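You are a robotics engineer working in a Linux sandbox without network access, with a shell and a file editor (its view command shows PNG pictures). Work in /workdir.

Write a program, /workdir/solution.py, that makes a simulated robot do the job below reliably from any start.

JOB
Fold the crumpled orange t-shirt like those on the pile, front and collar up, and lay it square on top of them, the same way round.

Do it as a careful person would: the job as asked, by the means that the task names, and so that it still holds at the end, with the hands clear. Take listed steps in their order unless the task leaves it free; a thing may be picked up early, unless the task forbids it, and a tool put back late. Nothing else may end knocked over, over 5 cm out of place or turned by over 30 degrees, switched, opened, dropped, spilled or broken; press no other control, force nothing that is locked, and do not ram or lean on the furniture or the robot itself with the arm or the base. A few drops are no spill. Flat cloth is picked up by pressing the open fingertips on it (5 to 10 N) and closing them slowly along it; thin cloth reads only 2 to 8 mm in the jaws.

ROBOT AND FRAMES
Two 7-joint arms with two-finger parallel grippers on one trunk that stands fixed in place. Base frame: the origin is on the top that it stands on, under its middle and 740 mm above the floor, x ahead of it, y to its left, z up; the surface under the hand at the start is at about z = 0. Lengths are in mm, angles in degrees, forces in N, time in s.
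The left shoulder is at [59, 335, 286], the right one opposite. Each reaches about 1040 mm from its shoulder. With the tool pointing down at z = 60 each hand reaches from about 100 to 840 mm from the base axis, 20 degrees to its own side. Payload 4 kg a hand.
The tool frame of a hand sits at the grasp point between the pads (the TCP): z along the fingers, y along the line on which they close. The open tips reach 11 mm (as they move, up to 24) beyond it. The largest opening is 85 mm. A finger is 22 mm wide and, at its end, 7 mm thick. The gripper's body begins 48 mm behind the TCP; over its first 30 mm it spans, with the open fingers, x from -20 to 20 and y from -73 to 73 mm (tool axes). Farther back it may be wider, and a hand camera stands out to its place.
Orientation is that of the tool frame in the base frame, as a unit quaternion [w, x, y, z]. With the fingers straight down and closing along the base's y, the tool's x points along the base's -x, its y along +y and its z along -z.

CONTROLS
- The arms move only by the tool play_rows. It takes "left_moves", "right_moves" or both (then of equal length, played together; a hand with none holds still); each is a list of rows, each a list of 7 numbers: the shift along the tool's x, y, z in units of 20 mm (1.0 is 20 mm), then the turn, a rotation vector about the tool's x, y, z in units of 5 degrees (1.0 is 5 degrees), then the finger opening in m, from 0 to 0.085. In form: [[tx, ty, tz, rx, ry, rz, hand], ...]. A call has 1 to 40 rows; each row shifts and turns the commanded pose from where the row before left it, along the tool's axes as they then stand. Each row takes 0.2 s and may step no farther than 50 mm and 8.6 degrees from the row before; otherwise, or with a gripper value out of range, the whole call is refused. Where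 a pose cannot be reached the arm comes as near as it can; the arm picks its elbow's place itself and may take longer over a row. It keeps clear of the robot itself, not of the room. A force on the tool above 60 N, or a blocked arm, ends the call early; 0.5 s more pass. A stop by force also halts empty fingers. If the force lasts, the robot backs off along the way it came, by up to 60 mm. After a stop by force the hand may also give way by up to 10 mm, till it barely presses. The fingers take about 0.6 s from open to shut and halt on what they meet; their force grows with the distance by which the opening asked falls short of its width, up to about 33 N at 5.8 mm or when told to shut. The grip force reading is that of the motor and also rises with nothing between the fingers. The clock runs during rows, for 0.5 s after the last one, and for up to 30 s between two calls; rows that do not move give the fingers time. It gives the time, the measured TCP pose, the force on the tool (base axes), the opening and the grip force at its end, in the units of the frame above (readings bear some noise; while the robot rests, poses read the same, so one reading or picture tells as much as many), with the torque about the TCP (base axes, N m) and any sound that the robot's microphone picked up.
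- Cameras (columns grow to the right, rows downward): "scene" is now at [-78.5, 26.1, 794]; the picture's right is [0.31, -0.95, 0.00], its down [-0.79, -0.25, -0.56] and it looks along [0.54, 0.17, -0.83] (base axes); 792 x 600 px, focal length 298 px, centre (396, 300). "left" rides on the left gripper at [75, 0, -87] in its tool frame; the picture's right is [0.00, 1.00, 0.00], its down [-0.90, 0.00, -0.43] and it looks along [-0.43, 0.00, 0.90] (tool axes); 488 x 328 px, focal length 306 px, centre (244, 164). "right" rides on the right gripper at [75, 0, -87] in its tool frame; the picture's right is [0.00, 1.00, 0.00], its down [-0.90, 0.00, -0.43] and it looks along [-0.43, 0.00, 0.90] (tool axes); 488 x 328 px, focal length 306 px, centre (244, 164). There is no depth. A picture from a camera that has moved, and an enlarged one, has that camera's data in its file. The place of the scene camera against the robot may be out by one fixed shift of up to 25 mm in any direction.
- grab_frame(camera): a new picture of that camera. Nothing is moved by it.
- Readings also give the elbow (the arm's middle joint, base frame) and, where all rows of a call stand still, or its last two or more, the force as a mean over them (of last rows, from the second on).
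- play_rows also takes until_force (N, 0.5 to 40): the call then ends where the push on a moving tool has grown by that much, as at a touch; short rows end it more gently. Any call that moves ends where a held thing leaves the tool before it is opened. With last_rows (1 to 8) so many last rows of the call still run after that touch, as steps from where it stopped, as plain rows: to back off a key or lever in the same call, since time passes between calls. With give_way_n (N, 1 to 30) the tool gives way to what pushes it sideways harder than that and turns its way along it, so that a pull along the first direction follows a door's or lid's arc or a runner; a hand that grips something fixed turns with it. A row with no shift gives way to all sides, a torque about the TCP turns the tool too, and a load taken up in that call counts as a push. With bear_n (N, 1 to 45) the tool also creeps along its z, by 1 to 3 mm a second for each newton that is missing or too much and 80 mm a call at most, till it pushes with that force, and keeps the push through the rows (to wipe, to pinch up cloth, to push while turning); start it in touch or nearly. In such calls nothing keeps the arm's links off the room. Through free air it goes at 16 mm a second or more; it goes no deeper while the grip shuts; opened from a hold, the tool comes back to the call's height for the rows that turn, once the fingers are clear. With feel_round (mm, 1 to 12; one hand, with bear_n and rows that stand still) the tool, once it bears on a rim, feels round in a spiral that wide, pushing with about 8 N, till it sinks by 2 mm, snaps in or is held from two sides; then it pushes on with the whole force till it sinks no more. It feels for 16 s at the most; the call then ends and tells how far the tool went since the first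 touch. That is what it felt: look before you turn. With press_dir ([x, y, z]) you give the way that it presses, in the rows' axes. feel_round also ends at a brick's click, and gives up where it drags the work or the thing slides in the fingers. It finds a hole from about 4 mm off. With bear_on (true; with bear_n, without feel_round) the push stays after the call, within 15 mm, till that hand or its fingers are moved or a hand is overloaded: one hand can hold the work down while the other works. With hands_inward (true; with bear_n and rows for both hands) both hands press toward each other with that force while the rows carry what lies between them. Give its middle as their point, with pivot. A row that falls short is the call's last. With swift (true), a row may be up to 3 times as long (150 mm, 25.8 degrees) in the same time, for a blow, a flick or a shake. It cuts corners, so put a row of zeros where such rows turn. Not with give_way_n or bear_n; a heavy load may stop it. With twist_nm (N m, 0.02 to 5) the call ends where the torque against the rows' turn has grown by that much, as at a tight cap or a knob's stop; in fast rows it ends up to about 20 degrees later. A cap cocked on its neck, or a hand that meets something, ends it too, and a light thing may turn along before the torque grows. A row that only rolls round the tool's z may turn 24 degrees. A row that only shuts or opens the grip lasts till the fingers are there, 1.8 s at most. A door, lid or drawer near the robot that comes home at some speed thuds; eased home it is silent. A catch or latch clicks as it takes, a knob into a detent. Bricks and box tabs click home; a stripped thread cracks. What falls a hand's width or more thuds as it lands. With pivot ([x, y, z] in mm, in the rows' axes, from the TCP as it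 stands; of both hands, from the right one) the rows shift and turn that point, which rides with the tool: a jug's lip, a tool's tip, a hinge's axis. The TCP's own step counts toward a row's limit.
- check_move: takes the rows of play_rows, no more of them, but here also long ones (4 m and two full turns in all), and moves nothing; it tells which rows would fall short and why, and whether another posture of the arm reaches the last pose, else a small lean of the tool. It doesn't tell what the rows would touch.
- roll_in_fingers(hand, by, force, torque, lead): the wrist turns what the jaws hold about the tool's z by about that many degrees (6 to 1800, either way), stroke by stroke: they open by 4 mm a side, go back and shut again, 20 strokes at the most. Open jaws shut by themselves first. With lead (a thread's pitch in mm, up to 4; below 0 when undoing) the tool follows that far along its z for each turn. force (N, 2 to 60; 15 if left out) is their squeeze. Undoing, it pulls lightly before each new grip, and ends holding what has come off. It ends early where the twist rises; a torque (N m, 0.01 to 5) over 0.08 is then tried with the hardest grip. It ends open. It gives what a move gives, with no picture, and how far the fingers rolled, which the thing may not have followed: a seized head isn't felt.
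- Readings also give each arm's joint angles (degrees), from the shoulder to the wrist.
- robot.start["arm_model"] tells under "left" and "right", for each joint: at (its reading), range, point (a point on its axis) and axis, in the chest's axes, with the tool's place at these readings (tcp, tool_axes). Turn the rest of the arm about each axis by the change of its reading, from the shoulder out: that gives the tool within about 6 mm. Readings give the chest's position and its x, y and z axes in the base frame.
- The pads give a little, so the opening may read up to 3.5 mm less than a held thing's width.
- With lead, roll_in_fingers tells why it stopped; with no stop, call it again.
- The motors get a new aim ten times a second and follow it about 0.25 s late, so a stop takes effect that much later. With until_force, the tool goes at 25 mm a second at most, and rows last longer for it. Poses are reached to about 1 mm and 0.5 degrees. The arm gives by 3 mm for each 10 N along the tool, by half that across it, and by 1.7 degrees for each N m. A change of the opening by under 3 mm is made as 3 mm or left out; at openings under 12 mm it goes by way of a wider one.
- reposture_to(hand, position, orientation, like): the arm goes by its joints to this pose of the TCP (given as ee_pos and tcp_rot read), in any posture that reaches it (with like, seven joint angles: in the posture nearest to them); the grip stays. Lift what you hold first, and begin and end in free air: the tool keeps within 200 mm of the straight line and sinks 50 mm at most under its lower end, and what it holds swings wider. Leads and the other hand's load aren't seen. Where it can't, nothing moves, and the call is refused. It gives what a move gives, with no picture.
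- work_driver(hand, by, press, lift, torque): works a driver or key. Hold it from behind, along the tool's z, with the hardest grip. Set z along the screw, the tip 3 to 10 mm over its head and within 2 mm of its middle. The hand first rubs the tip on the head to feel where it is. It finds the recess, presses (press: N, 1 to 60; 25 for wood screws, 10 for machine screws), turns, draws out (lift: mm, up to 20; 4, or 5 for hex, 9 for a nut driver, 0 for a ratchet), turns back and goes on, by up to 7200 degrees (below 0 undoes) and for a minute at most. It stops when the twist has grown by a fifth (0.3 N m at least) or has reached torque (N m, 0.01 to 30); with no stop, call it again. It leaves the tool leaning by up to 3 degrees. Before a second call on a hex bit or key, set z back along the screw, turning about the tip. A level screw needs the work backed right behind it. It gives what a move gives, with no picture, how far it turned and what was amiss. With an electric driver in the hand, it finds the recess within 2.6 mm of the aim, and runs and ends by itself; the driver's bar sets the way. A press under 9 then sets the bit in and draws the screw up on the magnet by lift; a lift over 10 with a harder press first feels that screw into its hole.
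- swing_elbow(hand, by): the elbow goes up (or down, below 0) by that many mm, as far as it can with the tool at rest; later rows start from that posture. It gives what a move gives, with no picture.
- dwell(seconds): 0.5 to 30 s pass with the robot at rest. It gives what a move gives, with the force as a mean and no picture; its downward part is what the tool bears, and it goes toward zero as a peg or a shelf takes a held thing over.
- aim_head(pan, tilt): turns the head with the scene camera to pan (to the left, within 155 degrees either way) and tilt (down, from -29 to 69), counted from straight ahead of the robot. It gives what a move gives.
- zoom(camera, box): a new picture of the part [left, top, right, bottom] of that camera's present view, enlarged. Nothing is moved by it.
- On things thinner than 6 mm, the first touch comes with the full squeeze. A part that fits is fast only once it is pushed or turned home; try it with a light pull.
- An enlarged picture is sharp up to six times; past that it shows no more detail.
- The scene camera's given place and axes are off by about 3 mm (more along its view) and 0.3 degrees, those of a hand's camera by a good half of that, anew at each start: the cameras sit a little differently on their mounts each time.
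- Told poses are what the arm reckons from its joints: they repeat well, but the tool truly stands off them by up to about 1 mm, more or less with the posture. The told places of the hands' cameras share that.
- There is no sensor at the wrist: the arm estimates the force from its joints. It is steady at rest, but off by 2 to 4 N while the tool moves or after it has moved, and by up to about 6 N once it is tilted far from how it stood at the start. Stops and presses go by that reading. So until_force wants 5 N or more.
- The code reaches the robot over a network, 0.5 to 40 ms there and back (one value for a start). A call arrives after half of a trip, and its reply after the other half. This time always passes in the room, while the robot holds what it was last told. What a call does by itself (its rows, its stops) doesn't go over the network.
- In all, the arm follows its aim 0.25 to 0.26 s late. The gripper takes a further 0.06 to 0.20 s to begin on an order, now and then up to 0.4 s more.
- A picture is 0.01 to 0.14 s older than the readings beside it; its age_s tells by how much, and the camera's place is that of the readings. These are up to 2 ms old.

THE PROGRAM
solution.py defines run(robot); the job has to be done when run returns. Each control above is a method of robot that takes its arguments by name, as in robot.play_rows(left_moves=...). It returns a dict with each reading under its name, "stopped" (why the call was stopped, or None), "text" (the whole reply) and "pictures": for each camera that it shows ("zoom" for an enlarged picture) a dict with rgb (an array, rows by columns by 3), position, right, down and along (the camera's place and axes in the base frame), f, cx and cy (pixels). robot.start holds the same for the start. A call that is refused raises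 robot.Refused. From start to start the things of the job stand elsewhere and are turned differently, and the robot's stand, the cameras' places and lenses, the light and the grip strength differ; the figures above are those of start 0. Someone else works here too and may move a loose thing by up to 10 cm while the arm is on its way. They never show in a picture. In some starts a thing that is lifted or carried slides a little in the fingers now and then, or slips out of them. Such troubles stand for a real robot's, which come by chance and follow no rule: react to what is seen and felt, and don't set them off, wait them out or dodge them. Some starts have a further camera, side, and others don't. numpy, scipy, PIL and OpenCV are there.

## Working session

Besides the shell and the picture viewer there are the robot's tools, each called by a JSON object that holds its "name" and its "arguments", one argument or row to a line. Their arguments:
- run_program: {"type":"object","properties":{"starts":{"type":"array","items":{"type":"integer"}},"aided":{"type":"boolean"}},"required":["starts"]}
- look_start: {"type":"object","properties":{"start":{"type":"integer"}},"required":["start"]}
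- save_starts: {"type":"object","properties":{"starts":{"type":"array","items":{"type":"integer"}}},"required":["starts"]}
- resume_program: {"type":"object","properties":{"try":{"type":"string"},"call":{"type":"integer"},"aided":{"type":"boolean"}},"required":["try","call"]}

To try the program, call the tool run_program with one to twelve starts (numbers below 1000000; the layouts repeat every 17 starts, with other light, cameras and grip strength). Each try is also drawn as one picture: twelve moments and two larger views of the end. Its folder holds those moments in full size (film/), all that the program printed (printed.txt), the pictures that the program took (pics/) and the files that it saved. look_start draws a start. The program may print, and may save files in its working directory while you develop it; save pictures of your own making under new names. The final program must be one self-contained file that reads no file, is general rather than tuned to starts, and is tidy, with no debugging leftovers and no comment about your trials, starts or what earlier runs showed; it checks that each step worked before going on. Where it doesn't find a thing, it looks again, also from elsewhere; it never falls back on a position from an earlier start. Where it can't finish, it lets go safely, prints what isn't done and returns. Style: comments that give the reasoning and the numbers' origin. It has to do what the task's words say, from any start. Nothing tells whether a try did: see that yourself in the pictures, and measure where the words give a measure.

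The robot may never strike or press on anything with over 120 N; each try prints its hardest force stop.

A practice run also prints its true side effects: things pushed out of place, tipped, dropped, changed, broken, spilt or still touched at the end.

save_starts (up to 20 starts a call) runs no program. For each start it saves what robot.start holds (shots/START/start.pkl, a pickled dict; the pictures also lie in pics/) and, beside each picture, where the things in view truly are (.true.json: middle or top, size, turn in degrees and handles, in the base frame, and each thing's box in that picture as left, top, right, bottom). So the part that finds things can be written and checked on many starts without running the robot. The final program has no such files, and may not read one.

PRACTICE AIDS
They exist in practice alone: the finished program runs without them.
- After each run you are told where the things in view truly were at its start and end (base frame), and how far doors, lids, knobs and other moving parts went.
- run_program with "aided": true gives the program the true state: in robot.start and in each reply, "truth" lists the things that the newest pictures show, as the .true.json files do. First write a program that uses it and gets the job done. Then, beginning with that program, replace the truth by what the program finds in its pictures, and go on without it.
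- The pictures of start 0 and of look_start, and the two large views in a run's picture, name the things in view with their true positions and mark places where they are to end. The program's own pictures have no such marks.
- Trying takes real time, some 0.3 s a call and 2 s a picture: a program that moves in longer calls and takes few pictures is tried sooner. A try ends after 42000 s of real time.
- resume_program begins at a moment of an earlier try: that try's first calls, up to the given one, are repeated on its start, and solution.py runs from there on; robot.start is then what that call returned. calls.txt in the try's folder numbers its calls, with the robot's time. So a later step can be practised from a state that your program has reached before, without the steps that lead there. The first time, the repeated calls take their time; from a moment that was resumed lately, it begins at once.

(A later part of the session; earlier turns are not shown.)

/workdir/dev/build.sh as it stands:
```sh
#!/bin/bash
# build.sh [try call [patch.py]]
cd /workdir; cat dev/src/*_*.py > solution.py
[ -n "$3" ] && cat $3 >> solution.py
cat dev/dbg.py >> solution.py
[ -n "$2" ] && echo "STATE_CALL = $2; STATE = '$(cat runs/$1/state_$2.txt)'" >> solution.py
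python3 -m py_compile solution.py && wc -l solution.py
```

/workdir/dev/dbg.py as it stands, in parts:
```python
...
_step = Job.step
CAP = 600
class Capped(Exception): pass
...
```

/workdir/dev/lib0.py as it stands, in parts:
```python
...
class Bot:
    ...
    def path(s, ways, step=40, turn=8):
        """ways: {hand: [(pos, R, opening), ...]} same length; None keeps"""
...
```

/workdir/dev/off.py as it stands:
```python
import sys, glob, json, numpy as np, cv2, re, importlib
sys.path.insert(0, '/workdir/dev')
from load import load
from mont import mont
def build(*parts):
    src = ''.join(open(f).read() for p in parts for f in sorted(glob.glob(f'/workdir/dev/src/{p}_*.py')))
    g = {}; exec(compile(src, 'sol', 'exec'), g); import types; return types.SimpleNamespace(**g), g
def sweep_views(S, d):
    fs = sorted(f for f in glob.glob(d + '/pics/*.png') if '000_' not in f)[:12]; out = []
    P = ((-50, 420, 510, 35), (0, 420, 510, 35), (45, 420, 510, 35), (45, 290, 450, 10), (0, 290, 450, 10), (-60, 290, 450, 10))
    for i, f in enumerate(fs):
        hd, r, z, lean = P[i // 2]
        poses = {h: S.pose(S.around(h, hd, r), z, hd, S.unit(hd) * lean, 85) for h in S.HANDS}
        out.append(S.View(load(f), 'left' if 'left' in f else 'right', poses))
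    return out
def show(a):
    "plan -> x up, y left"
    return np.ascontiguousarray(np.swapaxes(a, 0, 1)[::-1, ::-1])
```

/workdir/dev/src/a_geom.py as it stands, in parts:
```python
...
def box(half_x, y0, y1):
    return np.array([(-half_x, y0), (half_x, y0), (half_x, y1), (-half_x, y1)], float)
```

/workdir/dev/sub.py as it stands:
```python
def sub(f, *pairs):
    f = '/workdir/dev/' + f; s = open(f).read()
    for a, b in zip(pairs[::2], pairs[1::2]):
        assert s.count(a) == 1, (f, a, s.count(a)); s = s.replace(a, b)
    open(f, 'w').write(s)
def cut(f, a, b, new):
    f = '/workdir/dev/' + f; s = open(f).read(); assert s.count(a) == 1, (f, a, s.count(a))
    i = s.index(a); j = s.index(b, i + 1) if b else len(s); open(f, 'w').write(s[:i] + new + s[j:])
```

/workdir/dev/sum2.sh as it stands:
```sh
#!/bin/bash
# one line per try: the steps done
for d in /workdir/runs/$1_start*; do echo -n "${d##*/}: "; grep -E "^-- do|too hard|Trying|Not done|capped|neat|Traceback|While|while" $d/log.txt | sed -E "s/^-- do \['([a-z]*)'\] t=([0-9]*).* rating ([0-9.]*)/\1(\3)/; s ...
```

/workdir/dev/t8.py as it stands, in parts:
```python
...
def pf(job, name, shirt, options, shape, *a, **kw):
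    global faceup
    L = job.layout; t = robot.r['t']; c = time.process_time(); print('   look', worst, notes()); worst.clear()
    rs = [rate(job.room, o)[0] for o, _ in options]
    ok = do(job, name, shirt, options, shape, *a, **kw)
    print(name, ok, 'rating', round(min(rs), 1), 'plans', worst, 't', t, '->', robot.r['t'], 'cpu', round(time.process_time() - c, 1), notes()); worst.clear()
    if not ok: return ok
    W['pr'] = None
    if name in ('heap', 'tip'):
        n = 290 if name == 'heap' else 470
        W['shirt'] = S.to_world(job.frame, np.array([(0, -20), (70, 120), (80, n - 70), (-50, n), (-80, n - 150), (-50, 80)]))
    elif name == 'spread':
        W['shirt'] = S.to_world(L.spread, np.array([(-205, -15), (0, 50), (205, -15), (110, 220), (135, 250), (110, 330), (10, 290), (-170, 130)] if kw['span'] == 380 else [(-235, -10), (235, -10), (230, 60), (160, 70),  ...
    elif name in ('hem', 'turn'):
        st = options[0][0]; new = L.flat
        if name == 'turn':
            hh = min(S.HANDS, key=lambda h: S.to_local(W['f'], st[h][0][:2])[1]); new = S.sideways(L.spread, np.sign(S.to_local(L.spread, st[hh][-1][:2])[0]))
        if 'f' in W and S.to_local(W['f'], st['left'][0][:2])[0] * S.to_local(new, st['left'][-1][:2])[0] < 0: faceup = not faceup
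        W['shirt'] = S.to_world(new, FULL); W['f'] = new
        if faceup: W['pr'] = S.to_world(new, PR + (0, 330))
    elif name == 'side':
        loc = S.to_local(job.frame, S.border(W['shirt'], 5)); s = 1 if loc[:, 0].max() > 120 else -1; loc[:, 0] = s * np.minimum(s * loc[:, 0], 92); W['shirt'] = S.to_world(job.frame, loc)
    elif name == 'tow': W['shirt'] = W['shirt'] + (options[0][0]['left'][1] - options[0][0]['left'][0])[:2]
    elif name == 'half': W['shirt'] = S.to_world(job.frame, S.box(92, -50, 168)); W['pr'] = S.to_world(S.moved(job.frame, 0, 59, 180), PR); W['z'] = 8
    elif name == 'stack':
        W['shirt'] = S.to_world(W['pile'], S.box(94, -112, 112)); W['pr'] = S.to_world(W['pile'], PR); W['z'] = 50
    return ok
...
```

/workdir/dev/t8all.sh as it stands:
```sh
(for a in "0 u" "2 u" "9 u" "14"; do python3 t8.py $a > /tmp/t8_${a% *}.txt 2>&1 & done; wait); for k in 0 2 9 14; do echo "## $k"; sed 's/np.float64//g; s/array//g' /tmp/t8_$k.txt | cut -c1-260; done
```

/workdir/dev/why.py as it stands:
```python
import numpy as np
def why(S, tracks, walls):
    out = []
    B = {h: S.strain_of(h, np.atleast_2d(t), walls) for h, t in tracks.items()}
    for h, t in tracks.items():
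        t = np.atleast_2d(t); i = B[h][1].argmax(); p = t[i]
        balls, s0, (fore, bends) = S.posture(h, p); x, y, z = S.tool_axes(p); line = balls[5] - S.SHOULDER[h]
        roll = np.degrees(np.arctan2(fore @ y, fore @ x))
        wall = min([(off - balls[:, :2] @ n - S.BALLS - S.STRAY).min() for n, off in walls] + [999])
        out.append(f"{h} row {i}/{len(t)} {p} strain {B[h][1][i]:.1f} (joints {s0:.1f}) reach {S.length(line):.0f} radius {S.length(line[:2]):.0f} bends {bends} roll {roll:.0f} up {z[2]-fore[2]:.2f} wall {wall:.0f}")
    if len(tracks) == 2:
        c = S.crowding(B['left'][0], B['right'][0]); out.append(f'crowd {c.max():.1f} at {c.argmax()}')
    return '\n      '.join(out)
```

View /workdir/dev/m.png

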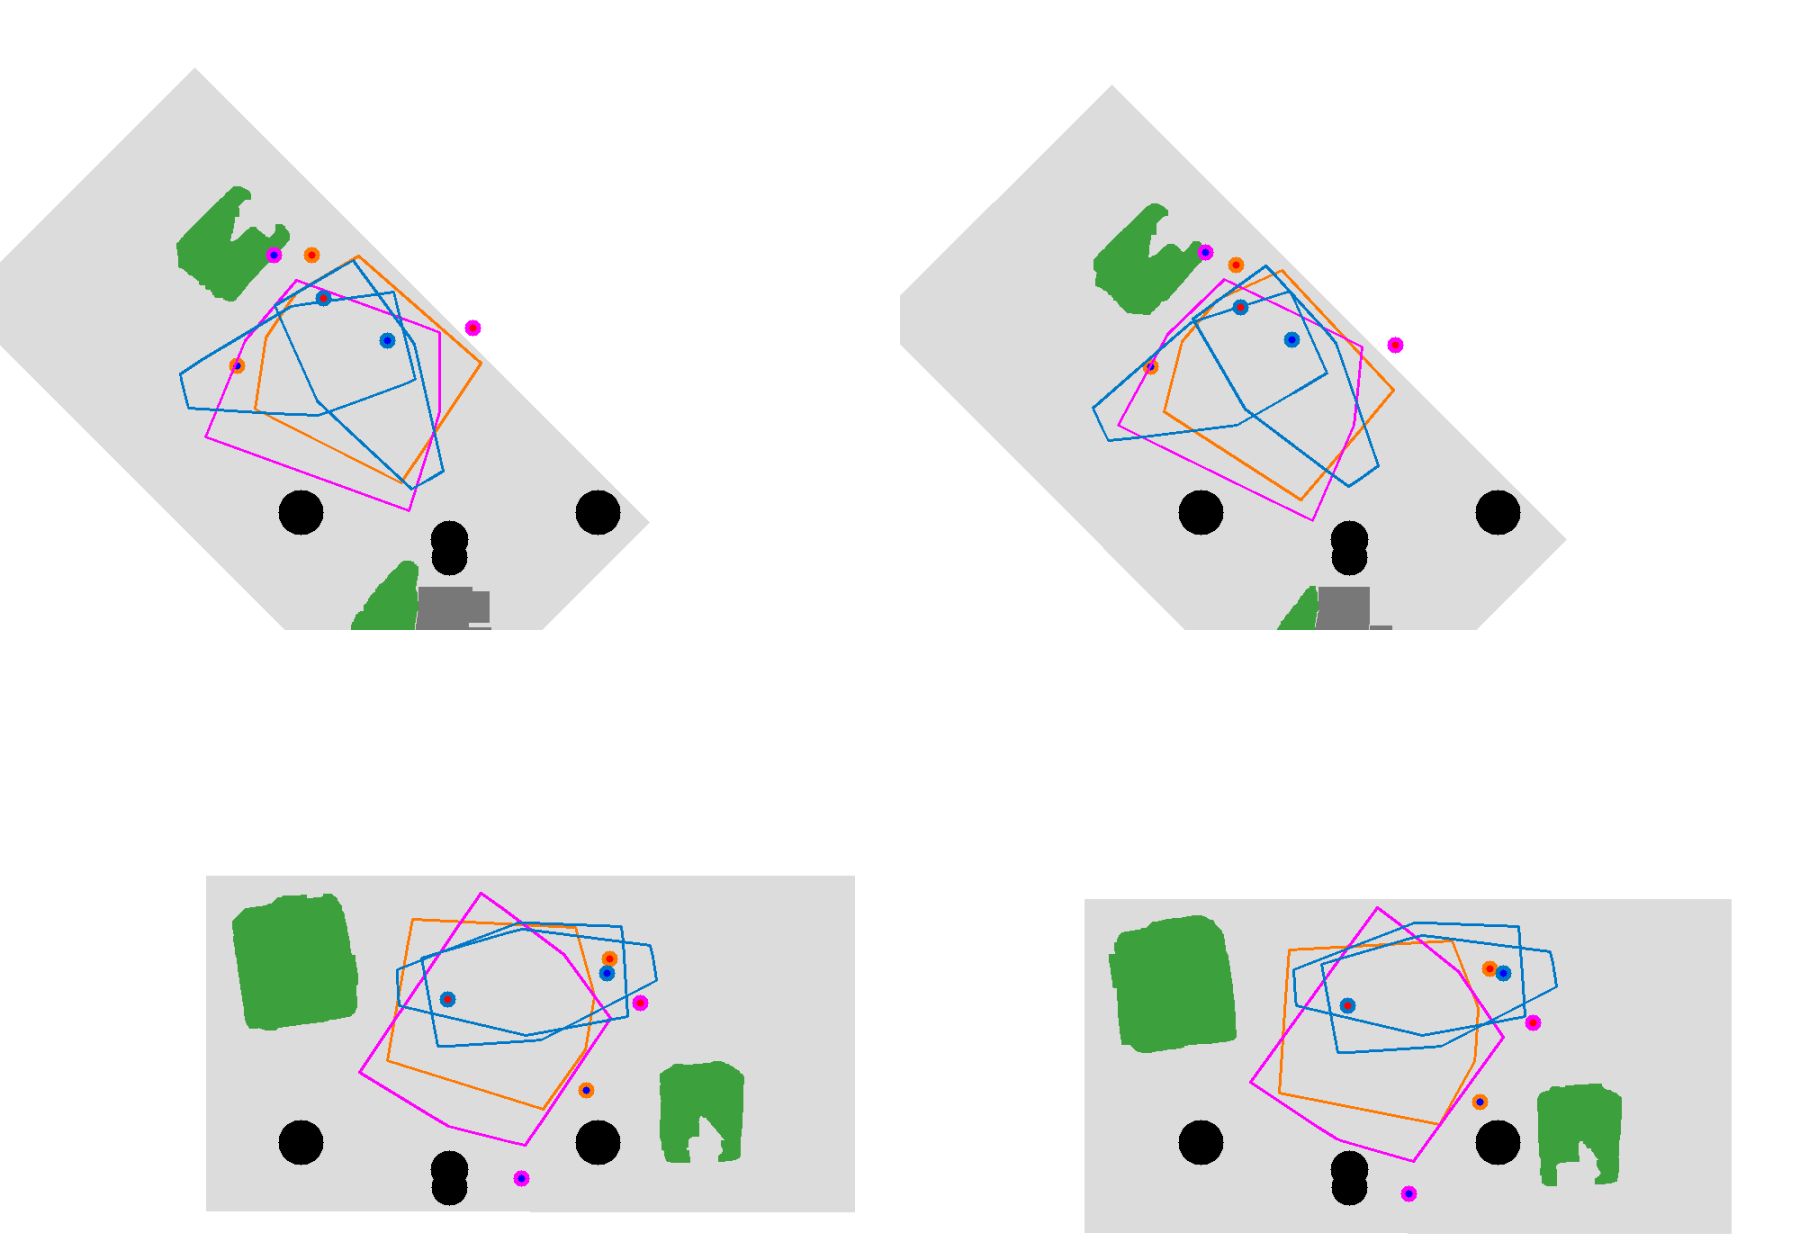

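```bash
cd /workdir/dev; timeout 560 bash t8all.sh
```

```text
## 0
{'frame': ([656., 484.,  46.]), 'size': ([199., 235.]), 'top': (35.0), 'body': ([192., 223.])} {'shift': ([0., 0.]), 'side': 1, 'flat': ([245.,  26., 326.]), 'drags': {'left': ([336., 565., 194.]), 'right': ([189.,  19., 306.])}, 'spread': ([175., 306., 250.])
   look [0.2, 1.5, 0.0, 0.0, 0.0]  wall 100(sweep) arm 167(look_at) lim 15(approachr6) err 0 repost 6
heap True rating 0.4 plans [0.0, 0.4, 0.2] t 49.7 -> 68.6 cpu 0.4  wall 178(approach) arm 176(approach) lim 14(carryl6) err 0 repost 0
   look [0.0]  wall 170(look_at) arm 114(look_at) lim 21(look_atl6) err 0 repost 1
tip True rating 0.4 plans [0.0, 0.6, 0.2] t 74.7 -> 95.5 cpu 0.4  wall 170(release) arm 121(approach) lim 13(carryl6) err 0 repost 1
   look [0.0]  wall 156(look_at) arm 138(look_at) lim 33(look_atl6) err 0 repost 0
spread True rating 0.5 plans [0.0, 0.0, 0.4] t 97.6 -> 113.5 cpu 0.8  wall 120(release) arm 153(approach) lim 9(releasel4) err 0 repost 0
   look [0.0]  wall 76(look_at) arm 148(look_at) lim 18(look_atl4) err 0 repost 1
spread True rating 1.0 plans [0.0, 0.1, 0.4] t 119.0 -> 140.0 cpu 0.9  wall 80(approach) arm 181(approach) lim 6(pinchl4) err 0 repost 1
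   look [0.0]  wall 69(look_at) arm 155(look_at) lim 19(look_atl4) err 0 repost 0
hem False rating 113.5 plans [] t 142.5 -> 142.5 cpu 0.0 
   look [] 
hem True rating 1.9 plans [0.0, 0.7, 0.9] t 142.5 -> 162.8 cpu 0.8  wall 104(approach) arm 74(lead) lim 10(leadl4) err 0 repost 1
   look [0.2]  wall 200(look_at) arm 93(look_at) lim 17(look_atl6) err 0 repost 1
hem True rating 5.2 plans [1.9, 0.6, 0.9] t 169.1 -> 196.5 cpu 0.7  wall 188(carry) arm 51(pinch) lim 8(leadl4) err 0 repost 1
   look [0.1]  wall 204(look_at) arm 96(look_at) lim 17(look_atl6) err 0 repost 3
side True rating 0.0 plans [0.0, 0.0] t 209.0 -> 228.5 cpu 0.6  wall 192(approach) arm 206(approach) lim 21(approachl6) err 0 repost 2
   look [0.0]  wall 176(look_at) arm 163(look_at) lim 24(look_atl6) err 0 repost 0
side True rating 0.9 plans [0.0, 0.3] t 230.8 -> 246.7 cpu 0.5  wall 177(approach) arm 124(approach) lim 10(pinchl4) err 0 repost 1
   look [0.0]  wall 197(look_at) arm 126(look_at) lim 18(look_atl6) err 0 repost 0
tow True rating 4.2 plans [32.1, 0.6, 1.5] t 249.0 -> 263.2 cpu 0.4  wall 190(approach) arm 69(release) lim 12(releaser4) err 0 repost 1
   look [20.4, 1.1]  wall 202(look_at) arm 70(look_at) lim 12(look_atr6) err 0 repost 1
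half True rating 7.7 plans [2.2, 2.5] t 269.5 -> 285.7 cpu 0.4  wall 198(lead) arm 71(pinch) lim 3(releaser4) err 0 repost 1
   look [0.3, 34.8, 0.3]  wall 194(look_at) arm 56(look_at) lim 11(look_atr4) err 0 repost 1
stack True rating 5.5 plans [36.2, 1.4, 0.3, 0.2, 2.0] t 293.9 -> 317.9 cpu 0.7  wall 192(lead) arm 74(pinch) lim 10(pinchl4) err 0 repost 1
   look [0.0]  wall 194(look_at) arm 117(look_at) lim 32(look_atl4) err 0 repost 1
heap True rating 0.4 plans [0.0, 0.1, 0.2] t 325.5 -> 349.6 cpu 0.5  wall 180(release) arm 181(approach) lim 13(carryl6) err 0 repost 1
   look [0.0]  wall 187(look_at) arm 102(look_at) lim 21(look_atl6) err 0 repost 0
tip True rating 0.4 plans [0.0, 0.6, 0.2] t 352.3 -> 368.0 cpu 0.3  wall 172(release) arm 122(approach) lim 13(carryl6) err 0 repost 0
   look [0.2]  wall 172(look_at) arm 142(look_at) lim 15(look_atl6) err 0 repost 0
spread True rating 0.4 plans [0.2, 0.0, 0.4] t 370.9 -> 387.0 cpu 1.0  wall 126(release) arm 152(release) lim 9(releasel4) err 0 repost 0
Not done: the shirt does not lie folded and square on the pile.
end 387.0 41.728616681 [655. 484.  46.] 
## 2
{'frame': ([ 131., -553.,  -89.]), 'size': ([200., 236.]), 'top': (33.90317590935367), 'body': ([193., 224.])} {'shift': ([  0., 160.]), 'side': -1, 'flat': ([399., 110., 170.]), 'drags': {'left': ([406.,  89., 184.]), 'right': ([ 455., -429.,   10.])}, 'sprea
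   look [0.3, 1.1, 0.0, 0.2, 0.2]  wall 102(sweep) arm 182(look_at) lim 7(feelr4) err 0 repost 4
heap True rating 0.5 plans [0.0, 1.3, 0.1] t 40.2 -> 62.9 cpu 0.5  wall 121(approach) arm 150(approach) lim 10(pinchr4) err 0 repost 1
   look [0.3]  wall 117(look_at) arm 221(look_at) lim 20(look_atr6) err 0 repost 0
tip True rating 0.2 plans [0.2, 0.7, 0.2] t 65.8 -> 81.5 cpu 0.3  wall 116(approach) arm 228(approach) lim 11(carryr6) err 0 repost 0
   look [0.3]  wall 117(look_at) arm 229(look_at) lim 21(look_atr6) err 0 repost 0
spread True rating 2.1 plans [0.0, 1.6, 0.3] t 84.4 -> 112.8 cpu 0.8  wall 37(release) arm 112(carry) lim 9(carryr6) err 0 repost 3
   look [0.4]  wall 41(look_at) arm 226(look_at) lim 20(look_atr6) err 0 repost 0
spread True rating 1.6 plans [0.4, 0.5, 1.3] t 115.5 -> 144.8 cpu 0.9  wall 34(release) arm 51(pinch) lim 7(releasel4) err 0 repost 2
   look [1.2]  wall 54(look_at) arm 176(look_at) lim 16(look_atr6) err 0 repost 0
hem False rating 48.5 plans [] t 147.5 -> 147.5 cpu 0.0 
   look [] 
hem True rating 1.5 plans [0.0, 0.9, 0.8] t 147.5 -> 164.4 cpu 0.5  wall 89(release) arm 52(carry) lim 10(releasel4) err 0 repost 0
   look [0.1]  wall 99(look_at) arm 80(look_at) lim 18(look_atl6) err 0 repost 0
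hem True rating 2.8 plans [4.7, 0.7, 1.8, 0.7] t 167.1 -> 194.7 cpu 0.9  wall 70(release) arm 49(carry) lim 10(releasel4) err 0 repost 2
   look [0.0]  wall 52(look_at) arm 132(look_at) lim 14(look_atr6) err 0 repost 1
side True rating 3.5 plans [0.3, 1.7] t 200.6 -> 211.6 cpu 0.6  wall 90(approach) arm 94(approach) lim 5(pinchr4) err 0 repost 0
   look [0.0]  wall 176(look_at) arm 221(look_at) lim 25(look_atr4) err 0 repost 2
side True rating 0.1 plans [0.0, 0.2] t 219.7 -> 237.0 cpu 0.6  wall 56(pinch) arm 208(approach) lim 13(releaser4) err 0 repost 1
   look [0.0]  wall 83(look_at) arm 100(look_at) lim 21(look_atr6) err 0 repost 0
half True rating 1.1 plans [1.8, 0.0] t 239.3 -> 251.5 cpu 0.7  wall 92(approach) arm 42(approach) lim 16(releasel4) err 0 repost 0
push [  0. 160.] [2.2, 0.2, 0.1] 273.8  wall 49(look_at) arm 51(look_at) lim 12(pushr4) err 0 repost 2
   look [0.0]  wall 108(look_at) arm 215(look_at) lim 21(look_atr4) err 0 repost 0
stack True rating 1.4 plans [0.3, 0.2, 0.0, 2.8] t 275.7 -> 303.0 cpu 1.1  wall 64(lead) arm 31(release) lim 17(releaser4) err 0 repost 2
push [   0. -166.] [0.0, 0.0, 0.0] 324.9  wall 119(approach) arm 77(look_at) lim 16(pushr4) err 0 repost 3
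end 327.0 50.512124429 [ 123. -555.  -89.]  wall 241(look_at) arm 156(look_at) lim 17(look_atr6) err 0 repost 0
## 9
{'frame': ([  80., -502.,  -89.]), 'size': ([202., 238.]), 'top': (31.62854065925677), 'body': ([195., 226.])} {'shift': ([  0., 200.]), 'side': -1, 'flat': ([329., 145., 176.]), 'drags': {'left': ([406.,  96., 184.]), 'right': ([ 441., -429.,   10.])}, 'sprea
   look [0.3, 1.4, 0.5, 0.0, 2.7]  wall 69(look_at) arm 84(look_at) lim 9(look_atr7) err 0 repost 5
heap True rating 0.6 plans [0.4, 1.0, 0.7] t 46.7 -> 71.3 cpu 0.6  wall 85(approach) arm 128(approach) lim 13(carryr6) err 0 repost 1
   look [0.1]  wall 121(look_at) arm 269(look_at) lim 27(look_atl6) err 0 repost 2
tip True rating 0.2 plans [0.1, 1.0, 0.1] t 80.2 -> 98.9 cpu 0.4  wall 121(approach) arm 259(carry) lim 11(carryr6) err 0 repost 1
   look [0.1]  wall 121(look_at) arm 252(look_at) lim 24(look_atl6) err 0 repost 1
spread True rating 3.9 plans [0.0, 3.0, 0.6] t 104.8 -> 130.2 cpu 0.9  wall 32(release) arm 91(carry) lim 9(carryr6) err 0 repost 2
   look [0.5]  wall 51(look_at) arm 181(look_at) lim 17(look_atl4) err 0 repost 0
spread True rating 7.1 plans [3.0, 1.7, 5.4] t 132.9 -> 162.0 cpu 1.0  wall 26(pinch) arm 49(pinch) lim 6(releasel4) err 0 repost 2
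   look [1.3]  wall 50(look_at) arm 123(look_at) lim 15(look_atl4) err 0 repost 2
hem False rating 24.9 plans [] t 171.1 -> 171.1 cpu 0.0 
   look [] 
hem True rating 3.8 plans [0.0, 3.7, 1.5] t 171.1 -> 188.2 cpu 0.6  wall 103(lead) arm 58(carry) lim 4(releasel4) err 0 repost 0
   look [0.3, 0.7]  wall 83(look_at) arm 60(look_at) lim 14(look_atl4) err 0 repost 0
hem True rating 4.7 plans [7.5, 0.9, 3.6, 1.4] t 192.8 -> 217.6 cpu 0.7  wall 87(release) arm 35(approach) lim 3(pinchl7) err 0 repost 1
   look [109.0, 10.1, 37.9, 89.5, 88.4, 56.8, 7.5, 1.2, 35.1, 5.0, 46.1, 18.2, 6.1, 38.1, 18.7, 8.2, 67.2]  wall 73(look_at) arm 26(look_at) lim 10(look_atl4) err 0 repost 2
side True rating 5.0 plans [0.4, 2.6] t 234.0 -> 251.8 cpu 0.5  wall 95(approach) arm 55(approach) lim 5(pinchr4) err 0 repost 2
   look [0.0]  wall 101(look_at) arm 179(look_at) lim 20(look_atl6) err 0 repost 0
side True rating 0.1 plans [0.0, 0.0] t 254.3 -> 271.6 cpu 0.5  wall 51(pinch) arm 182(approach) lim 18(releaser4) err 0 repost 1
   look [0.5]  wall 159(look_at) arm 239(look_at) lim 20(look_atl6) err 0 repost 0
half True rating 1.1 plans [7.7, 7.7, 7.7, 10.7, 7.7, 12.6, 7.7, 7.7, 7.7, 0.2] t 274.1 -> 291.0 cpu 1.1  wall 121(release) arm 17(approach) lim 8(releasel4) err 0 repost 1
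push [  0. 200.] [0.1, 0.5, 0.1] 314.6  wall 85(look_at) arm 46(look_at) lim 10(pushr4) err 0 repost 2
   look [0.0]  wall 151(look_at) arm 166(look_at) lim 17(look_atr4) err 0 repost 0
stack True rating 2.2 plans [0.4, 0.2, 0.0, 2.5] t 316.9 -> 342.7 cpu 1.0  wall 46(lead) arm 24(release) lim 14(leadl4) err 0 repost 2
{'frame': ([ 277., -510.,  -89.]), 'size': ([208., 245.]), 'top': (31.62854065925677), 'body': ([201., 233.])} {'shift': ([0., 0.]), 'side': -1, 'flat': ([329., 145., 176.]), 'drags': {'left': ([406., 145., 184.]), 'right': ([ 455., -310.,    6.])}, 'spread': 
   look [-3.1, 0.0]  wall 94(look_at) arm 75(look_at) lim 24(look_atr4) err 0 repost 2
heap True rating 0.4 plans [1.6, 1.5, 0.0] t 351.7 -> 383.1 cpu 0.9  wall 75(approach) arm 228(approach) lim 13(carryr6) err 0 repost 2
   look [0.6]  wall 102(look_at) arm 272(look_at) lim 17(look_atl6) err 0 repost 2
tip True rating 0.4 plans [0.3, 0.0, 0.0] t 392.8 -> 412.5 cpu 0.6  wall 102(release) arm 266(approach) lim 16(carryr6) err 0 repost 1
   look [0.6]  wall 104(look_at) arm 373(look_at) lim 17(look_atl6) err 0 repost 1
spread True rating 3.9 plans [0.0, 3.4, 1.1] t 419.2 -> 437.8 cpu 1.1  wall 31(release) arm 104(carry) lim 8(carryr6) err 0 repost 0
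   look [0.6]  wall 50(look_at) arm 171(look_at) lim 18(look_atl4) err 0 repost 0
spread True rating 9.8 plans [6.8, 6.8, 14.2, 6.8, 6.8, 13.7, 6.8, 6.8, 172.6, 1.3, 6.1] t 440.5 -> 466.4 cpu 2.1  wall 23(approach) arm 60(carry) lim 7(releasel4) err 0 repost 1
push [  -0. -205.] [6.5, -0.1] 490.4  wall 47(approach) arm 135(approach) lim 10(pushr4) err 0 repost 3
Traceback (most recent call last):
  File "/workdir/dev/t8.py", line 82, in <module>
    S.run(robot); print('end', robot.r['t'], time.process_time(), W['pile'], notes())
    ~~~~~^^^^^^^
  File "sol", line 1740, in run
  File "sol", line 1715, in restore_pile
  File "sol", line 1632, in slide_pile
  File "/workdir/dev/t8.py", line 71, in pu
    if W['z'] > 30: W['shirt'] = W['shirt'] + d; W['pr'] = W['pr'] + d
                                                           ~~~~~~~~^~~
TypeError: unsupported operand type(s) for +: 'NoneType' and 'float'
## 14
{'frame': ([619., 448.,  46.]), 'size': ([198., 235.]), 'top': (35.0), 'body': ([191., 223.])} {'shift': ([0., 0.]), 'side': 1, 'flat': ([231.,  19., 326.]), 'drags': {'left': ([266., 530., 204.]), 'right': ([154., -16., 306.])}, 'spread': ([196., 285., 236.])
   look [0.1, 1.5, 0.0, 0.0, 0.0]  wall 100(sweep) arm 176(look_at) lim 15(approachr6) err 0 repost 6
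heap True rating 0.4 plans [0.0, 0.3, 0.2] t 49.5 -> 68.2 cpu 0.5  wall 152(release) arm 146(approach) lim 13(carryl6) err 0 repost 0
   look [0.0]  wall 164(look_at) arm 105(look_at) lim 25(look_atl4) err 0 repost 0
tip True rating 0.4 plans [0.0, 0.7, 0.2] t 71.3 -> 86.4 cpu 0.3  wall 152(release) arm 117(approach) lim 13(carryl6) err 0 repost 0
   look [0.0]  wall 168(look_at) arm 108(look_at) lim 26(look_atl4) err 0 repost 0
spread True rating 0.5 plans [0.0, 0.2, 0.4] t 88.5 -> 104.8 cpu 0.7  wall 153(pinch) arm 126(release) lim 9(releasel4) err 0 repost 0
   look [0.0]  wall 135(look_at) arm 117(look_at) lim 17(look_atl4) err 0 repost 1
spread True rating 0.5 plans [0.0, 0.1, 0.1] t 110.3 -> 128.3 cpu 0.8  wall 141(approach) arm 128(release) lim 12(pinchl4) err 0 repost 0
   look [0.0]  wall 122(look_at) arm 121(look_at) lim 17(look_atr6) err 0 repost 0
hem False rating 94.4 plans [] t 131.0 -> 131.0 cpu 0.0 
   look [] 
hem True rating 2.1 plans [0.0, 0.9, 0.9] t 131.0 -> 151.9 cpu 0.5  wall 128(approach) arm 74(lead) lim 9(leadl4) err 0 repost 1
   look [0.2]  wall 197(look_at) arm 106(look_at) lim 16(look_atl6) err 0 repost 1
side True rating 0.0 plans [0.0, 0.0] t 158.6 -> 172.1 cpu 0.4  wall 210(approach) arm 166(approach) lim 18(approachl6) err 0 repost 0
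   look [0.0]  wall 173(look_at) arm 149(look_at) lim 24(look_atl6) err 0 repost 0
side True rating 1.1 plans [0.1, 0.7] t 174.4 -> 187.3 cpu 0.4  wall 173(approach) arm 131(approach) lim 7(pinchl4) err 0 repost 0
   look [0.0]  wall 194(look_at) arm 114(look_at) lim 17(look_atl6) err 0 repost 1
tow True rating 4.4 plans [39.6, 0.4, 1.5] t 192.6 -> 206.6 cpu 0.5  wall 190(approach) arm 79(release) lim 12(releaser4) err 0 repost 1
   look [51.9, 0.4, 0.5]  wall 202(look_at) arm 73(look_at) lim 14(look_atr6) err 0 repost 0
half True rating 7.7 plans [3.7, 2.5] t 211.8 -> 229.9 cpu 0.6  wall 189(approach) arm 72(pinch) lim 1(releaser4) err 0 repost 1
   look [-0.1, 0.2]  wall 218(look_at) arm 40(look_at) lim 8(look_atr4) err 0 repost 3
stack True rating 5.3 plans [31.8, 1.3, 0.4, 0.3, 2.1] t 245.7 -> 271.4 cpu 0.7  wall 193(approach) arm 69(lead) lim 8(pinchl4) err 0 repost 1
   look [-1.6]  wall 200(look_at) arm 120(look_at) lim 11(look_atl6) err 0 repost 2
heap True rating 0.4 plans [0.0, 0.2, 0.2] t 280.5 -> 305.8 cpu 0.6  wall 152(release) arm 212(approach) lim 12(carryl6) err 0 repost 1
   look [0.0]  wall 164(look_at) arm 137(look_at) lim 24(look_atl6) err 0 repost 0
tip True rating 0.4 plans [0.0, 0.7, 0.2] t 308.9 -> 324.8 cpu 0.4  wall 152(release) arm 175(approach) lim 13(carryl6) err 0 repost 0
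   look [0.0]  wall 163(look_at) arm 165(look_at) lim 25(look_atl4) err 0 repost 0
spread True rating 0.5 plans [0.0, 0.1, 0.4] t 327.7 -> 347.0 cpu 0.8  wall 126(pinch) arm 138(release) lim 9(releasel4) err 0 repost 1
   look [0.0]  wall 139(look_at) arm 116(look_at) lim 17(look_atr6) err 0 repost 1
spread True rating 0.4 plans [0.0, 0.2, 0.1] t 352.5 -> 369.7 cpu 0.8  wall 144(approach) arm 125(release) lim 14(stretchl6) err 0 repost 0
Not done: the shirt does not lie folded and square on the pile.
end 369.7 37.458889786 [619. 448.  46.] 
```

```bash
cd /workdir/dev; python3 - <<'EOF'
import sys; sys.path.insert(0, '/workdir/dev')
from sub import *
sub('t8.py', "S.box(94, -112, 112)", "np.array([(-94, -112), (94, -112), (94, 106), (50, 118), (28, 104), (-28, 104), (-50, 118), (-94, 106.)])")
sub('dbg.py', "CAP = 600", "CAP = 700")
EOF
./build.sh; cp -r src src_028; timeout 300 python3 t8.py 14 | tail -2 | cut -c1-200
```

```text
1836 solution.py
stack True rating 5.3 plans [31.8, 1.3, 0.4, 0.3, 2.1] t 245.7 -> 271.4 cpu 1.2  wall 193(approach) arm 69(lead) lim 8(pinchl4) err 0 repost 1
end 280.5 40.834506187 [619. 448.  46.]  wall 200(look_at) arm 120(look_at) lim 11(look_atl6) err 0 repost 2
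```

{"name": "run_program", "arguments": {
  "starts": [94,96,104,111,113,121,128,130,47,49,50,65],
  "aided": true
}}

```text
start 94: the program ran to its end; ended at 720 s after 333 calls; force stops 0; side effects: fd pile was pushed out of place; picture: runs/028_start94/film.png
truly, at the start (base frame, mm): 
truly, at the end (base frame, mm): small t-shirt middle [264.0, -495.0, 56.0], its own corners (two of the hem, then the upper outer ends) [[344.0, -449.0, 64.0], [364.0, -531.0, 50.0], [264.0, -527.0, 47.0], [299.0, -461.0, 57.0]], the middle of its top edge [363.0, -469.0, 43.0], 28% lying open; folded small t-shirt middle [278.0, -490.0, 31.0], turned -82.0 degrees; folded small t-shirt middle [282.0, -493.0, 10.0], turned -85.0 degrees

start 96: the program ran to its end; ended at 423 s after 200 calls; force stops 0; side effects: none; picture: runs/028_start96/film.png
truly, at the start (base frame, mm): 
truly, at the end (base frame, mm): small t-shirt middle [136.0, -582.0, 54.0], its own corners (two of the hem, then the upper outer ends) [[176.0, -526.0, 47.0], [199.0, -656.0, 44.0], [249.0, -617.0, 30.0], [192.0, -584.0, 51.0]], the middle of its top edge [246.0, -538.0, 36.0], 33% lying open; folded small t-shirt middle [130.0, -566.0, 31.0], turned -74.0 degrees

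start 104: the program ran to its end; ended at 422 s after 201 calls; force stops 0; side effects: none; picture: runs/028_start104/film.png
truly, at the start (base frame, mm): small t-shirt middle [160.0, -136.0, 24.0], its own corners (two of the hem, then the upper outer ends) [[168.0, -70.0, 1.0], [81.0, -137.0, 1.0], [210.0, -177.0, 1.0], [107.0, -122.0, 11.0]], the middle of its top edge [200.0, -129.0, 2.0], 22% lying open; folded small t-shirt middle [129.0, -555.0, 31.0], turned -89.0 degrees; folded small t-shirt middle [128.0, -563.0, 10.0], turned -91.0 degrees
truly, at the end (base frame, mm): small t-shirt middle [126.0, -570.0, 54.0], its own corners (two of the hem, then the upper outer ends) [[209.0, -522.0, 50.0], [234.0, -574.0, 50.0], [168.0, -586.0, 50.0], [129.0, -529.0, 51.0]], the middle of its top edge [221.0, -526.0, 44.0], 28% lying open; folded small t-shirt middle [131.0, -567.0, 31.0], turned -72.0 degrees; folded small t-shirt middle [137.0, -568.0, 10.0], turned -75.0 degrees

start 111: the program ran to its end; ended at 729 s after 329 calls; force stops 0; side effects: fd pile was pushed out of place; picture: runs/028_start111/film.png
truly, at the start (base frame, mm): 
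truly, at the end (base frame, mm): small t-shirt middle [404.0, -90.0, 17.0], its own corners (two of the hem, then the upper outer ends) [[292.0, -131.0, 2.0], [447.0, -278.0, 1.0], [339.0, -233.0, 3.0], [455.0, 161.0, 13.0]], the middle of its top edge [334.0, -45.0, 3.0], 38% lying open; shallow wash basket middle [408.0, 390.0, 28.0], turned -82.0 degrees; folded small t-shirt middle [278.0, -475.0, 31.0], turned -78.0 degrees; folded small t-shirt middle [281.0, -476.0, 10.0], turned -80.0 degrees

start 113: the program ran to its end; ended at 386 s after 181 calls; force stops 0; side effects: none; picture: runs/028_start113/film.png
truly, at the start (base frame, mm): 
truly, at the end (base frame, mm): small t-shirt middle [126.0, -565.0, 54.0], its own corners (two of the hem, then the upper outer ends) [[208.0, -518.0, 49.0], [237.0, -615.0, 46.0], [168.0, -571.0, 47.0], [140.0, -498.0, 58.0]], the middle of its top edge [225.0, -525.0, 47.0], 29% lying open; folded small t-shirt middle [137.0, -564.0, 31.0], turned -78.0 degrees; folded small t-shirt middle [143.0, -565.0, 10.0], turned -80.0 degrees

start 121: the program did not end by itself; ended at 50 s after 27 calls; force stops 0; side effects: none; picture: runs/028_start121/film.png
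truly, at the start (base frame, mm): small t-shirt middle [160.0, -136.0, 24.0], its own corners (two of the hem, then the upper outer ends) [[168.0, -70.0, 1.0], [81.0, -137.0, 1.0], [210.0, -177.0, 1.0], [107.0, -122.0, 11.0]], the middle of its top edge [200.0, -129.0, 2.0], 22% lying open; folded small t-shirt middle [129.0, -555.0, 31.0], turned -89.0 degrees; folded small t-shirt middle [128.0, -563.0, 10.0], turned -91.0 degrees
truly, at the end (base frame, mm): small t-shirt middle [160.0, -136.0, 24.0], its own corners (two of the hem, then the upper outer ends) [[168.0, -70.0, 1.0], [81.0, -137.0, 1.0], [210.0, -177.0, 1.0], [107.0, -122.0, 11.0]], the middle of its top edge [200.0, -129.0, 2.0], 22% lying open; folded small t-shirt middle [129.0, -555.0, 31.0], turned -89.0 degrees; folded small t-shirt middle [128.0, -563.0, 10.0], turned -91.0 degrees

start 128: the program ran to its end; ended at 444 s after 225 calls; force stops 0; side effects: fd tee is still touched; picture: runs/028_start128/film.png
truly, at the start (base frame, mm): small t-shirt middle [139.0, -98.0, 24.0], its own corners (two of the hem, then the upper outer ends) [[134.0, -32.0, 1.0], [62.0, -115.0, 1.0], [197.0, -128.0, 1.0], [85.0, -96.0, 11.0]], the middle of its top edge [177.0, -83.0, 2.0], 22% lying open
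truly, at the end (base frame, mm): small t-shirt middle [65.0, -496.0, 56.0], its own corners (two of the hem, then the upper outer ends) [[138.0, -456.0, 60.0], [138.0, -533.0, 67.0], [106.0, -524.0, 56.0], [79.0, -451.0, 52.0]], the middle of its top edge [158.0, -466.0, 43.0], 29% lying open; folded small t-shirt middle [74.0, -500.0, 31.0], turned -75.0 degrees; folded small t-shirt middle [80.0, -499.0, 10.0], turned -78.0 degrees

start 130: the program ran to its end; ended at 724 s after 293 calls; force stops 0; side effects: fd pile was pushed out of place; picture: runs/028_start130/film.png
truly, at the start (base frame, mm): small t-shirt middle [142.0, -131.0, 24.0], its own corners (two of the hem, then the upper outer ends) [[150.0, -65.0, 1.0], [63.0, -131.0, 1.0], [192.0, -172.0, 1.0], [89.0, -117.0, 11.0]], the middle of its top edge [182.0, -124.0, 2.0], 22% lying open; folded small t-shirt middle [129.0, -555.0, 31.0], turned -89.0 degrees; folded small t-shirt middle [128.0, -563.0, 10.0], turned -91.0 degrees
truly, at the end (base frame, mm): small t-shirt middle [379.0, -103.0, 6.0], its own corners (two of the hem, then the upper outer ends) [[257.0, 130.0, 9.0], [555.0, 92.0, 20.0], [554.0, -192.0, 1.0], [158.0, -176.0, 1.0]], the middle of its top edge [361.0, -302.0, 2.0], 92% lying open; shallow wash basket middle [458.0, 344.0, 28.0], turned -83.0 degrees

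start 47: the program ran to its end; ended at 738 s after 318 calls; force stops 0; side effects: none; picture: runs/028_start47/film.png
truly, at the start (base frame, mm): small t-shirt middle [405.0, 244.0, 24.0], its own corners (two of the hem, then the upper outer ends) [[363.0, 193.0, 1.0], [472.0, 204.0, 1.0], [383.0, 306.0, 1.0], [442.0, 205.0, 11.0]], the middle of its top edge [366.0, 260.0, 2.0], 22% lying open; folded small t-shirt middle [655.0, 484.0, 31.0], turned 46.0 degrees; folded small t-shirt middle [661.0, 489.0, 10.0], turned 44.0 degrees
truly, at the end (base frame, mm): small t-shirt middle [383.0, 216.0, 5.0], its own corners (two of the hem, then the upper outer ends) [[393.0, -65.0, 10.0], [134.0, 107.0, 2.0], [275.0, 383.0, 1.0], [602.0, 232.0, 21.0]], the middle of its top edge [489.0, 381.0, 2.0], 93% lying open; shallow wash basket middle [-211.0, 83.0, 28.0], turned 53.0 degrees

start 49: the program ran to its end; ended at 705 s after 311 calls; force stops 0; side effects: none; picture: runs/028_start49/film.png
truly, at the start (base frame, mm): small t-shirt middle [416.0, 246.0, 24.0], its own corners (two of the hem, then the upper outer ends) [[379.0, 191.0, 1.0], [487.0, 211.0, 1.0], [390.0, 306.0, 1.0], [457.0, 210.0, 11.0]], the middle of its top edge [377.0, 258.0, 2.0], 22% lying open; folded small t-shirt middle [655.0, 484.0, 31.0], turned 46.0 degrees; folded small t-shirt middle [661.0, 489.0, 10.0], turned 44.0 degrees
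truly, at the end (base frame, mm): small t-shirt middle [381.0, 202.0, 8.0], its own corners (two of the hem, then the upper outer ends) [[295.0, -17.0, 16.0], [231.0, 35.0, 18.0], [403.0, 310.0, 27.0], [465.0, 244.0, 20.0]], the middle of its top edge [493.0, 371.0, 2.0], 53% lying open; folded small t-shirt middle [655.0, 484.0, 31.0], turned 46.0 degrees; folded small t-shirt middle [661.0, 489.0, 10.0], turned 44.0 degrees

start 50: the program ran to its end; ended at 701 s after 305 calls; force stops 0; side effects: none; picture: runs/028_start50/film.png
truly, at the start (base frame, mm): small t-shirt middle [378.0, 270.0, 24.0], its own corners (two of the hem, then the upper outer ends) [[327.0, 227.0, 1.0], [436.0, 217.0, 1.0], [368.0, 334.0, 1.0], [407.0, 224.0, 11.0]], the middle of its top edge [343.0, 292.0, 2.0], 22% lying open; folded small t-shirt middle [655.0, 484.0, 31.0], turned 46.0 degrees; folded small t-shirt middle [661.0, 489.0, 10.0], turned 44.0 degrees
truly, at the end (base frame, mm): small t-shirt middle [271.0, 268.0, 5.0], its own corners (two of the hem, then the upper outer ends) [[407.0, 43.0, 2.0], [516.0, 327.0, 13.0], [263.0, 535.0, 11.0], [86.0, 86.0, 23.0]], the middle of its top edge [249.0, 288.0, 7.0], 77% lying open; shallow wash basket middle [-211.0, 83.0, 28.0], turned 53.0 degrees; folded small t-shirt middle [655.0, 484.0, 31.0], turned 46.0 degrees

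start 65: the program ran to its end; ended at 711 s after 316 calls; force stops 0; side effects: none; picture: runs/028_start65/film.png
truly, at the start (base frame, mm): small t-shirt middle [336.0, 188.0, 24.0], its own corners (two of the hem, then the upper outer ends) [[310.0, 127.0, 1.0], [412.0, 168.0, 1.0], [298.0, 241.0, 1.0], [383.0, 161.0, 11.0]], the middle of its top edge [295.0, 192.0, 2.0], 22% lying open; folded small t-shirt middle [619.0, 448.0, 31.0], turned 46.0 degrees; folded small t-shirt middle [626.0, 454.0, 10.0], turned 44.0 degrees
truly, at the end (base frame, mm): small t-shirt middle [329.0, 193.0, 5.0], its own corners (two of the hem, then the upper outer ends) [[259.0, -24.0, 26.0], [107.0, 73.0, 3.0], [298.0, 384.0, 18.0], [369.0, 294.0, 19.0]], the middle of its top edge [460.0, 345.0, 2.0], 72% lying open; folded small t-shirt middle [619.0, 448.0, 31.0], turned 46.0 degrees; folded small t-shirt middle [626.0, 454.0, 10.0], turned 44.0 degrees
```

```bash
cd /workdir/dev; ./sum2.sh 028; cat ../runs/028_start121/printed.txt | tail; tail -8 ../runs/028_start121/log.txt | cut -c1-300; tail -3 ../runs/028_start121/calls.txt | cut -c1-200; timeout 200 python3 neck.py 028
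```

```text
028_start104: heap(0.8) tip(0.4) spread(2.1) spread(1.5) hem(13.7) X hem(1.5) hem(1.6) side(3.1) side(0.1) half(0.4) stack(1.2) neat True 
028_start111: heap(0.8) tip(0.8) spread(4.1) hem(32.5) X hem(3.6) hem(4.7) side(4.2) side(0.1) half(1.1) stack(2.5) neat False heap(0.4) tip(0.4) spread(3.3) spread(7.3) hem(3.6) side(20.5) X hem(3.9) side(4.7) side(0.1) half(1.1) heap(0.4) tip(0.4) capped 
028_start113: heap(0.8) tip(0.2) spread(2.1) spread(1.7) hem(8.2) side(3.3) side(0.1) half(3.2) stack(3.7) neat True 
028_start121: 
028_start128: heap(0.8) tip(0.1) spread(3.9) spread(7.6) hem(5.1) side(4.5) side(0.1) half(1.2) stack(2.3) neat True 
028_start130: heap(0.8) tip(0.2) spread(2.1) spread(1.6) hem(5.7) side(3.2) side(0.1) half(3.7) stack(3.9) neat False heap(0.1) tip(0.1) spread(2.1) spread(2.7) hem(94.3) X hem(1.4) hem(2.7) spread(1.6) hem(7.9) hem(3.6) capped 
028_start47: heap(0.4) tip(0.8) spread(0.5) spread(0.4) hem(435.7) X hem(142.5) X hem(435.7) X hem(142.5) X spread(0.4) hem(88.1) X hem(2.0) hem(6.4) side(0.0) side(1.0) tow(1.8) half(6.0) stack(5.2) neat False heap(0.4) tip(0.5) spread(0.5) hem(276.4) X hem(265.8) X hem(276.4) X hem(265.8) X spread(6.6) spread(2.9) spread(1.2) hem(115.9) X hem(2.0) hem(3.0) capped 
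028_start49: heap(0.4) tip(0.5) spread(0.4) spread(0.5) spread(0.6) hem(109.0) X hem(1.9) hem(5.3) side(0.0) side(0.9) tow(2.1) half(6.7) stack(5.3) neat False heap(0.4) tip(0.4) spread(0.5) spread(0.4) hem(109.5) X hem(1.9) hem(2.0) side(0.0) side(0.9) capped 
028_start50: heap(0.4) tip(0.4) spread(0.5) spread(1.3) spread(0.4) hem(5.7) spread(1.5) hem(1.9) spread(1.8) hem(107.1) X hem(1.9) side(0.0) side(1.3) tow(2.3) half(6.1) stack(4.9) neat False heap(0.4) tip(0.4) spread(0.5) spread(1.1) hem(338.3) X hem(457.5) X hem(338.3) X hem(457.5) X spread(0.4) capped 
028_start65: heap(0.5) tip(0.5) spread(0.6) spread(1.1) [a hand holds no cloth] tip(0.5) spread(0.6) hem(97.0) X hem(1.7) side(0.0) side(7.2) tow(2.8) half(8.1) stack(4.3) neat False heap(0.5) tip(0.5) spread(0.6) spread(1.1) spread(2.3) hem(114.0) X hem(1.7) hem(3.4) side(0.8) capped 
028_start94: heap(0.8) tip(0.9) spread(3.9) spread(6.4) spread(9.6) [no free way for the hands] spread(10.2) [no free way for the hands] spread(10.6) [no free way for the hands] heap(0.1) tip(0.1) spread(3.9) spread(7.4) spread(8.1) [no free way for the hands] spread(8.2) [no free way for the hands] hem(14.3) X hem(27.6) X hem(14.3) [no free way for the hands] heap(0.1) tip(0.1) spread(3.8) spread(7.4) hem(13.3) X hem(3.8) side(7.7) side(4.5) half(1.1) stack(2.3) capped 
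028_start96: heap(0.8) tip(0.1) spread(2.1) spread(1.7) hem(26.8) X hem(1.4) hem(3.9) side(2.8) side(1.0) half(1.2) stack(1.4) neat True 
#23 [47s t=42.8 cpu0.0] feel21 stopped in row 13 (right hand): the force on the tool changed by as much as was asked; the commanded pose now lies on th [235,27,262] F[0,1,1] o85.3 g0 q[41,10,-22,105,4,66,-4] | [131,-556,65] F[-1,0,3] o19.9 g0 q[-56,25,19,137,-14,27,27]
#24 [49s t=44.6 cpu0.0] height_at3  [235,27,262] F[0,1,1] o85.3 g0 q[41,10,-22,105,4,66,-4] | [130,-556,159] F[0,-1,-2] o19.9 g0 q[-49,9,26,130,-3,49,16]
   height_at 39.8
#25 [51s t=48.4 cpu0.1] look_at16  [274,-245,497] F[-2,3,-2] o85.3 g0 q[34,19,-29,70,-25,58,17] | [136,-591,341] F[-2,0,1] o85.3 g0 q[-72,8,12,95,-8,95,147]
#26 [53s t=50.3 cpu0.0] straighten0  [273,-244,497] F[-2,2,0] o85.3 g0 q[52,16,-3,71,-37,61,25] | [136,-592,340] F[-1,-1,2] o85.3 g0 q[-72,8,12,95,-8,95,147]
#27 pic right cpu0.0 own [[168, -70, 1], [81, -137, 1], [210, -177, 1], [107, -122, 11]] neck [200.0, -129.0, 2.0] open 0.22 top 68.0 corners [[262, -151, 21], [195, -20, 27], [43, -105, 3], [177, -262, 6]]
   thing {'name': 'folded small t-shirt', 'centre': [128.0, -563.0, 10.0], 'size': [189.0, 229.0, 21.0], 'yaw': -91.0, 'tilt': 0, 'foot_top_z': [-2.0, 22.0]}
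   find_pile {'frame': array([ 129., -553.,  -90.]), 'size': array([188., 228.]), 'top': np.float64(39.78920252142737), 'body': array([181., 216.])}
25 48.4 s play_rows
26 50.3 s reposture_to
27 50.3 s grab_frame

028_start104 hem  -1/ -1  one   6/  7 [93. 93. 93.] side  -2/ -1 [184. 181. 175.] half  -4/ -8 [182. 183. 183.] stack  -6/ -6 [170. 188. 203.] 
028_start111 hem  -4/ -8  one  -4/ -6 [93. 89. 83.] side   9/  7 [192. 189. 184.] half -13/ -6 [188. 195. 194.] stack -27/-26 [181. 188. 200.] 
028_start111 hem   4/ -4  one   6/  6 [103. 104. 105.] side   7/  6 [202. 214. 208.] half -10/-10 [220. 234. 245.] 
028_start113 hem  -6/ -2  one  -5/ -4 [97. 88. 80.] side  -2/  0 [195. 178. 165.] half  -6/ -6 [186. 198. 198.] stack -10/-14 [177. 197. 210.] 
028_start128 hem -12/ -8  one -10/ -8 [95. 93. 86.] side -10/ -8 [192. 187. 175.] half -15/-33 [195. 197. 196.] stack   2/  0 [181. 192. 205.] 
028_start130 hem   9/  8  one   6/  7 [94. 88. 85.] side   2/  4 [191. 177. 166.] half  -5/ -8 [180. 194. 195.] stack -24/-26 [179. 186. 199.] 
/028_start47 hem -17/-15  one -13/-15 [96. 89. 84.] side -10/-11 [194. 182. 173.] tow  -7/-10 [195. 183. 171.] half   8/ 31 [184. 191. 191.] stack   1/ 27 [178. 195. 198.] 
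/028_start49 hem  -4/ -4  one  -5/ -4 [95. 86. 79.] side  -1/  0 [187. 172. 161.] tow   2/  2 [183. 171. 158.] half  -3/ -2 [175. 183. 183.] stack  -9/ -6 [167. 192. 201.] 
/028_start49 hem  -1/  3  one   1/  5 [103.  96.  87.] 
/028_start50 hem  -3/ -6  one  -1/ -4 [92. 93. 94.] side  -2/ -4 [184. 190. 191.] tow  -1/  0 [183. 190. 193.] half  -7/ -6 [201. 204. 196.] stack -41/-38 [189. 206. 217.] 
/028_start65 hem  -9/ -8  one   0/  6 [ 90. 100. 103.] side  -7/ -4 [183. 198. 191.] tow  -3/  2 [185. 195. 194.] half  -4/ 31 [200. 199. 188.] stack -17/-21 [189. 208. 216.] 
/028_start65 hem  -6/  0  
/028_start94 hem  -6/ -8  one  -5/ -3 [89. 91. 90.] side  -5/ -6 [187. 188. 179.] half   4/  3 [193. 200. 194.] 
/028_start96 hem   0/  0  one  -0/  0 [89. 88. 84.] side   1/  6 [193. 186. 180.] half   7/ -7 [191. 198. 209.] stack  -3/-10 [191. 210. 217.] 
hem mean [-4.  0.] sd [6. 4.] max err 8.0
one mean [-2.  1. 95. 92. 89.] sd [6. 2. 4. 5. 8.] max err 6.0
side mean [ -2.   1. 190. 187. 179.] sd [ 6.  2.  5. 10. 13.] max err 5.0
half mean [ -4.   2. 191. 198. 198.] sd [ 7. 14. 11. 12. 16.] max err 35.0
stack mean [-13.   1. 180. 196. 207.] sd [13.  9.  8.  8.  7.] max err 26.0
tow mean [ -2.   1. 187. 185. 179.] sd [ 3.  3.  5.  9. 15.] max err 5.0
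```

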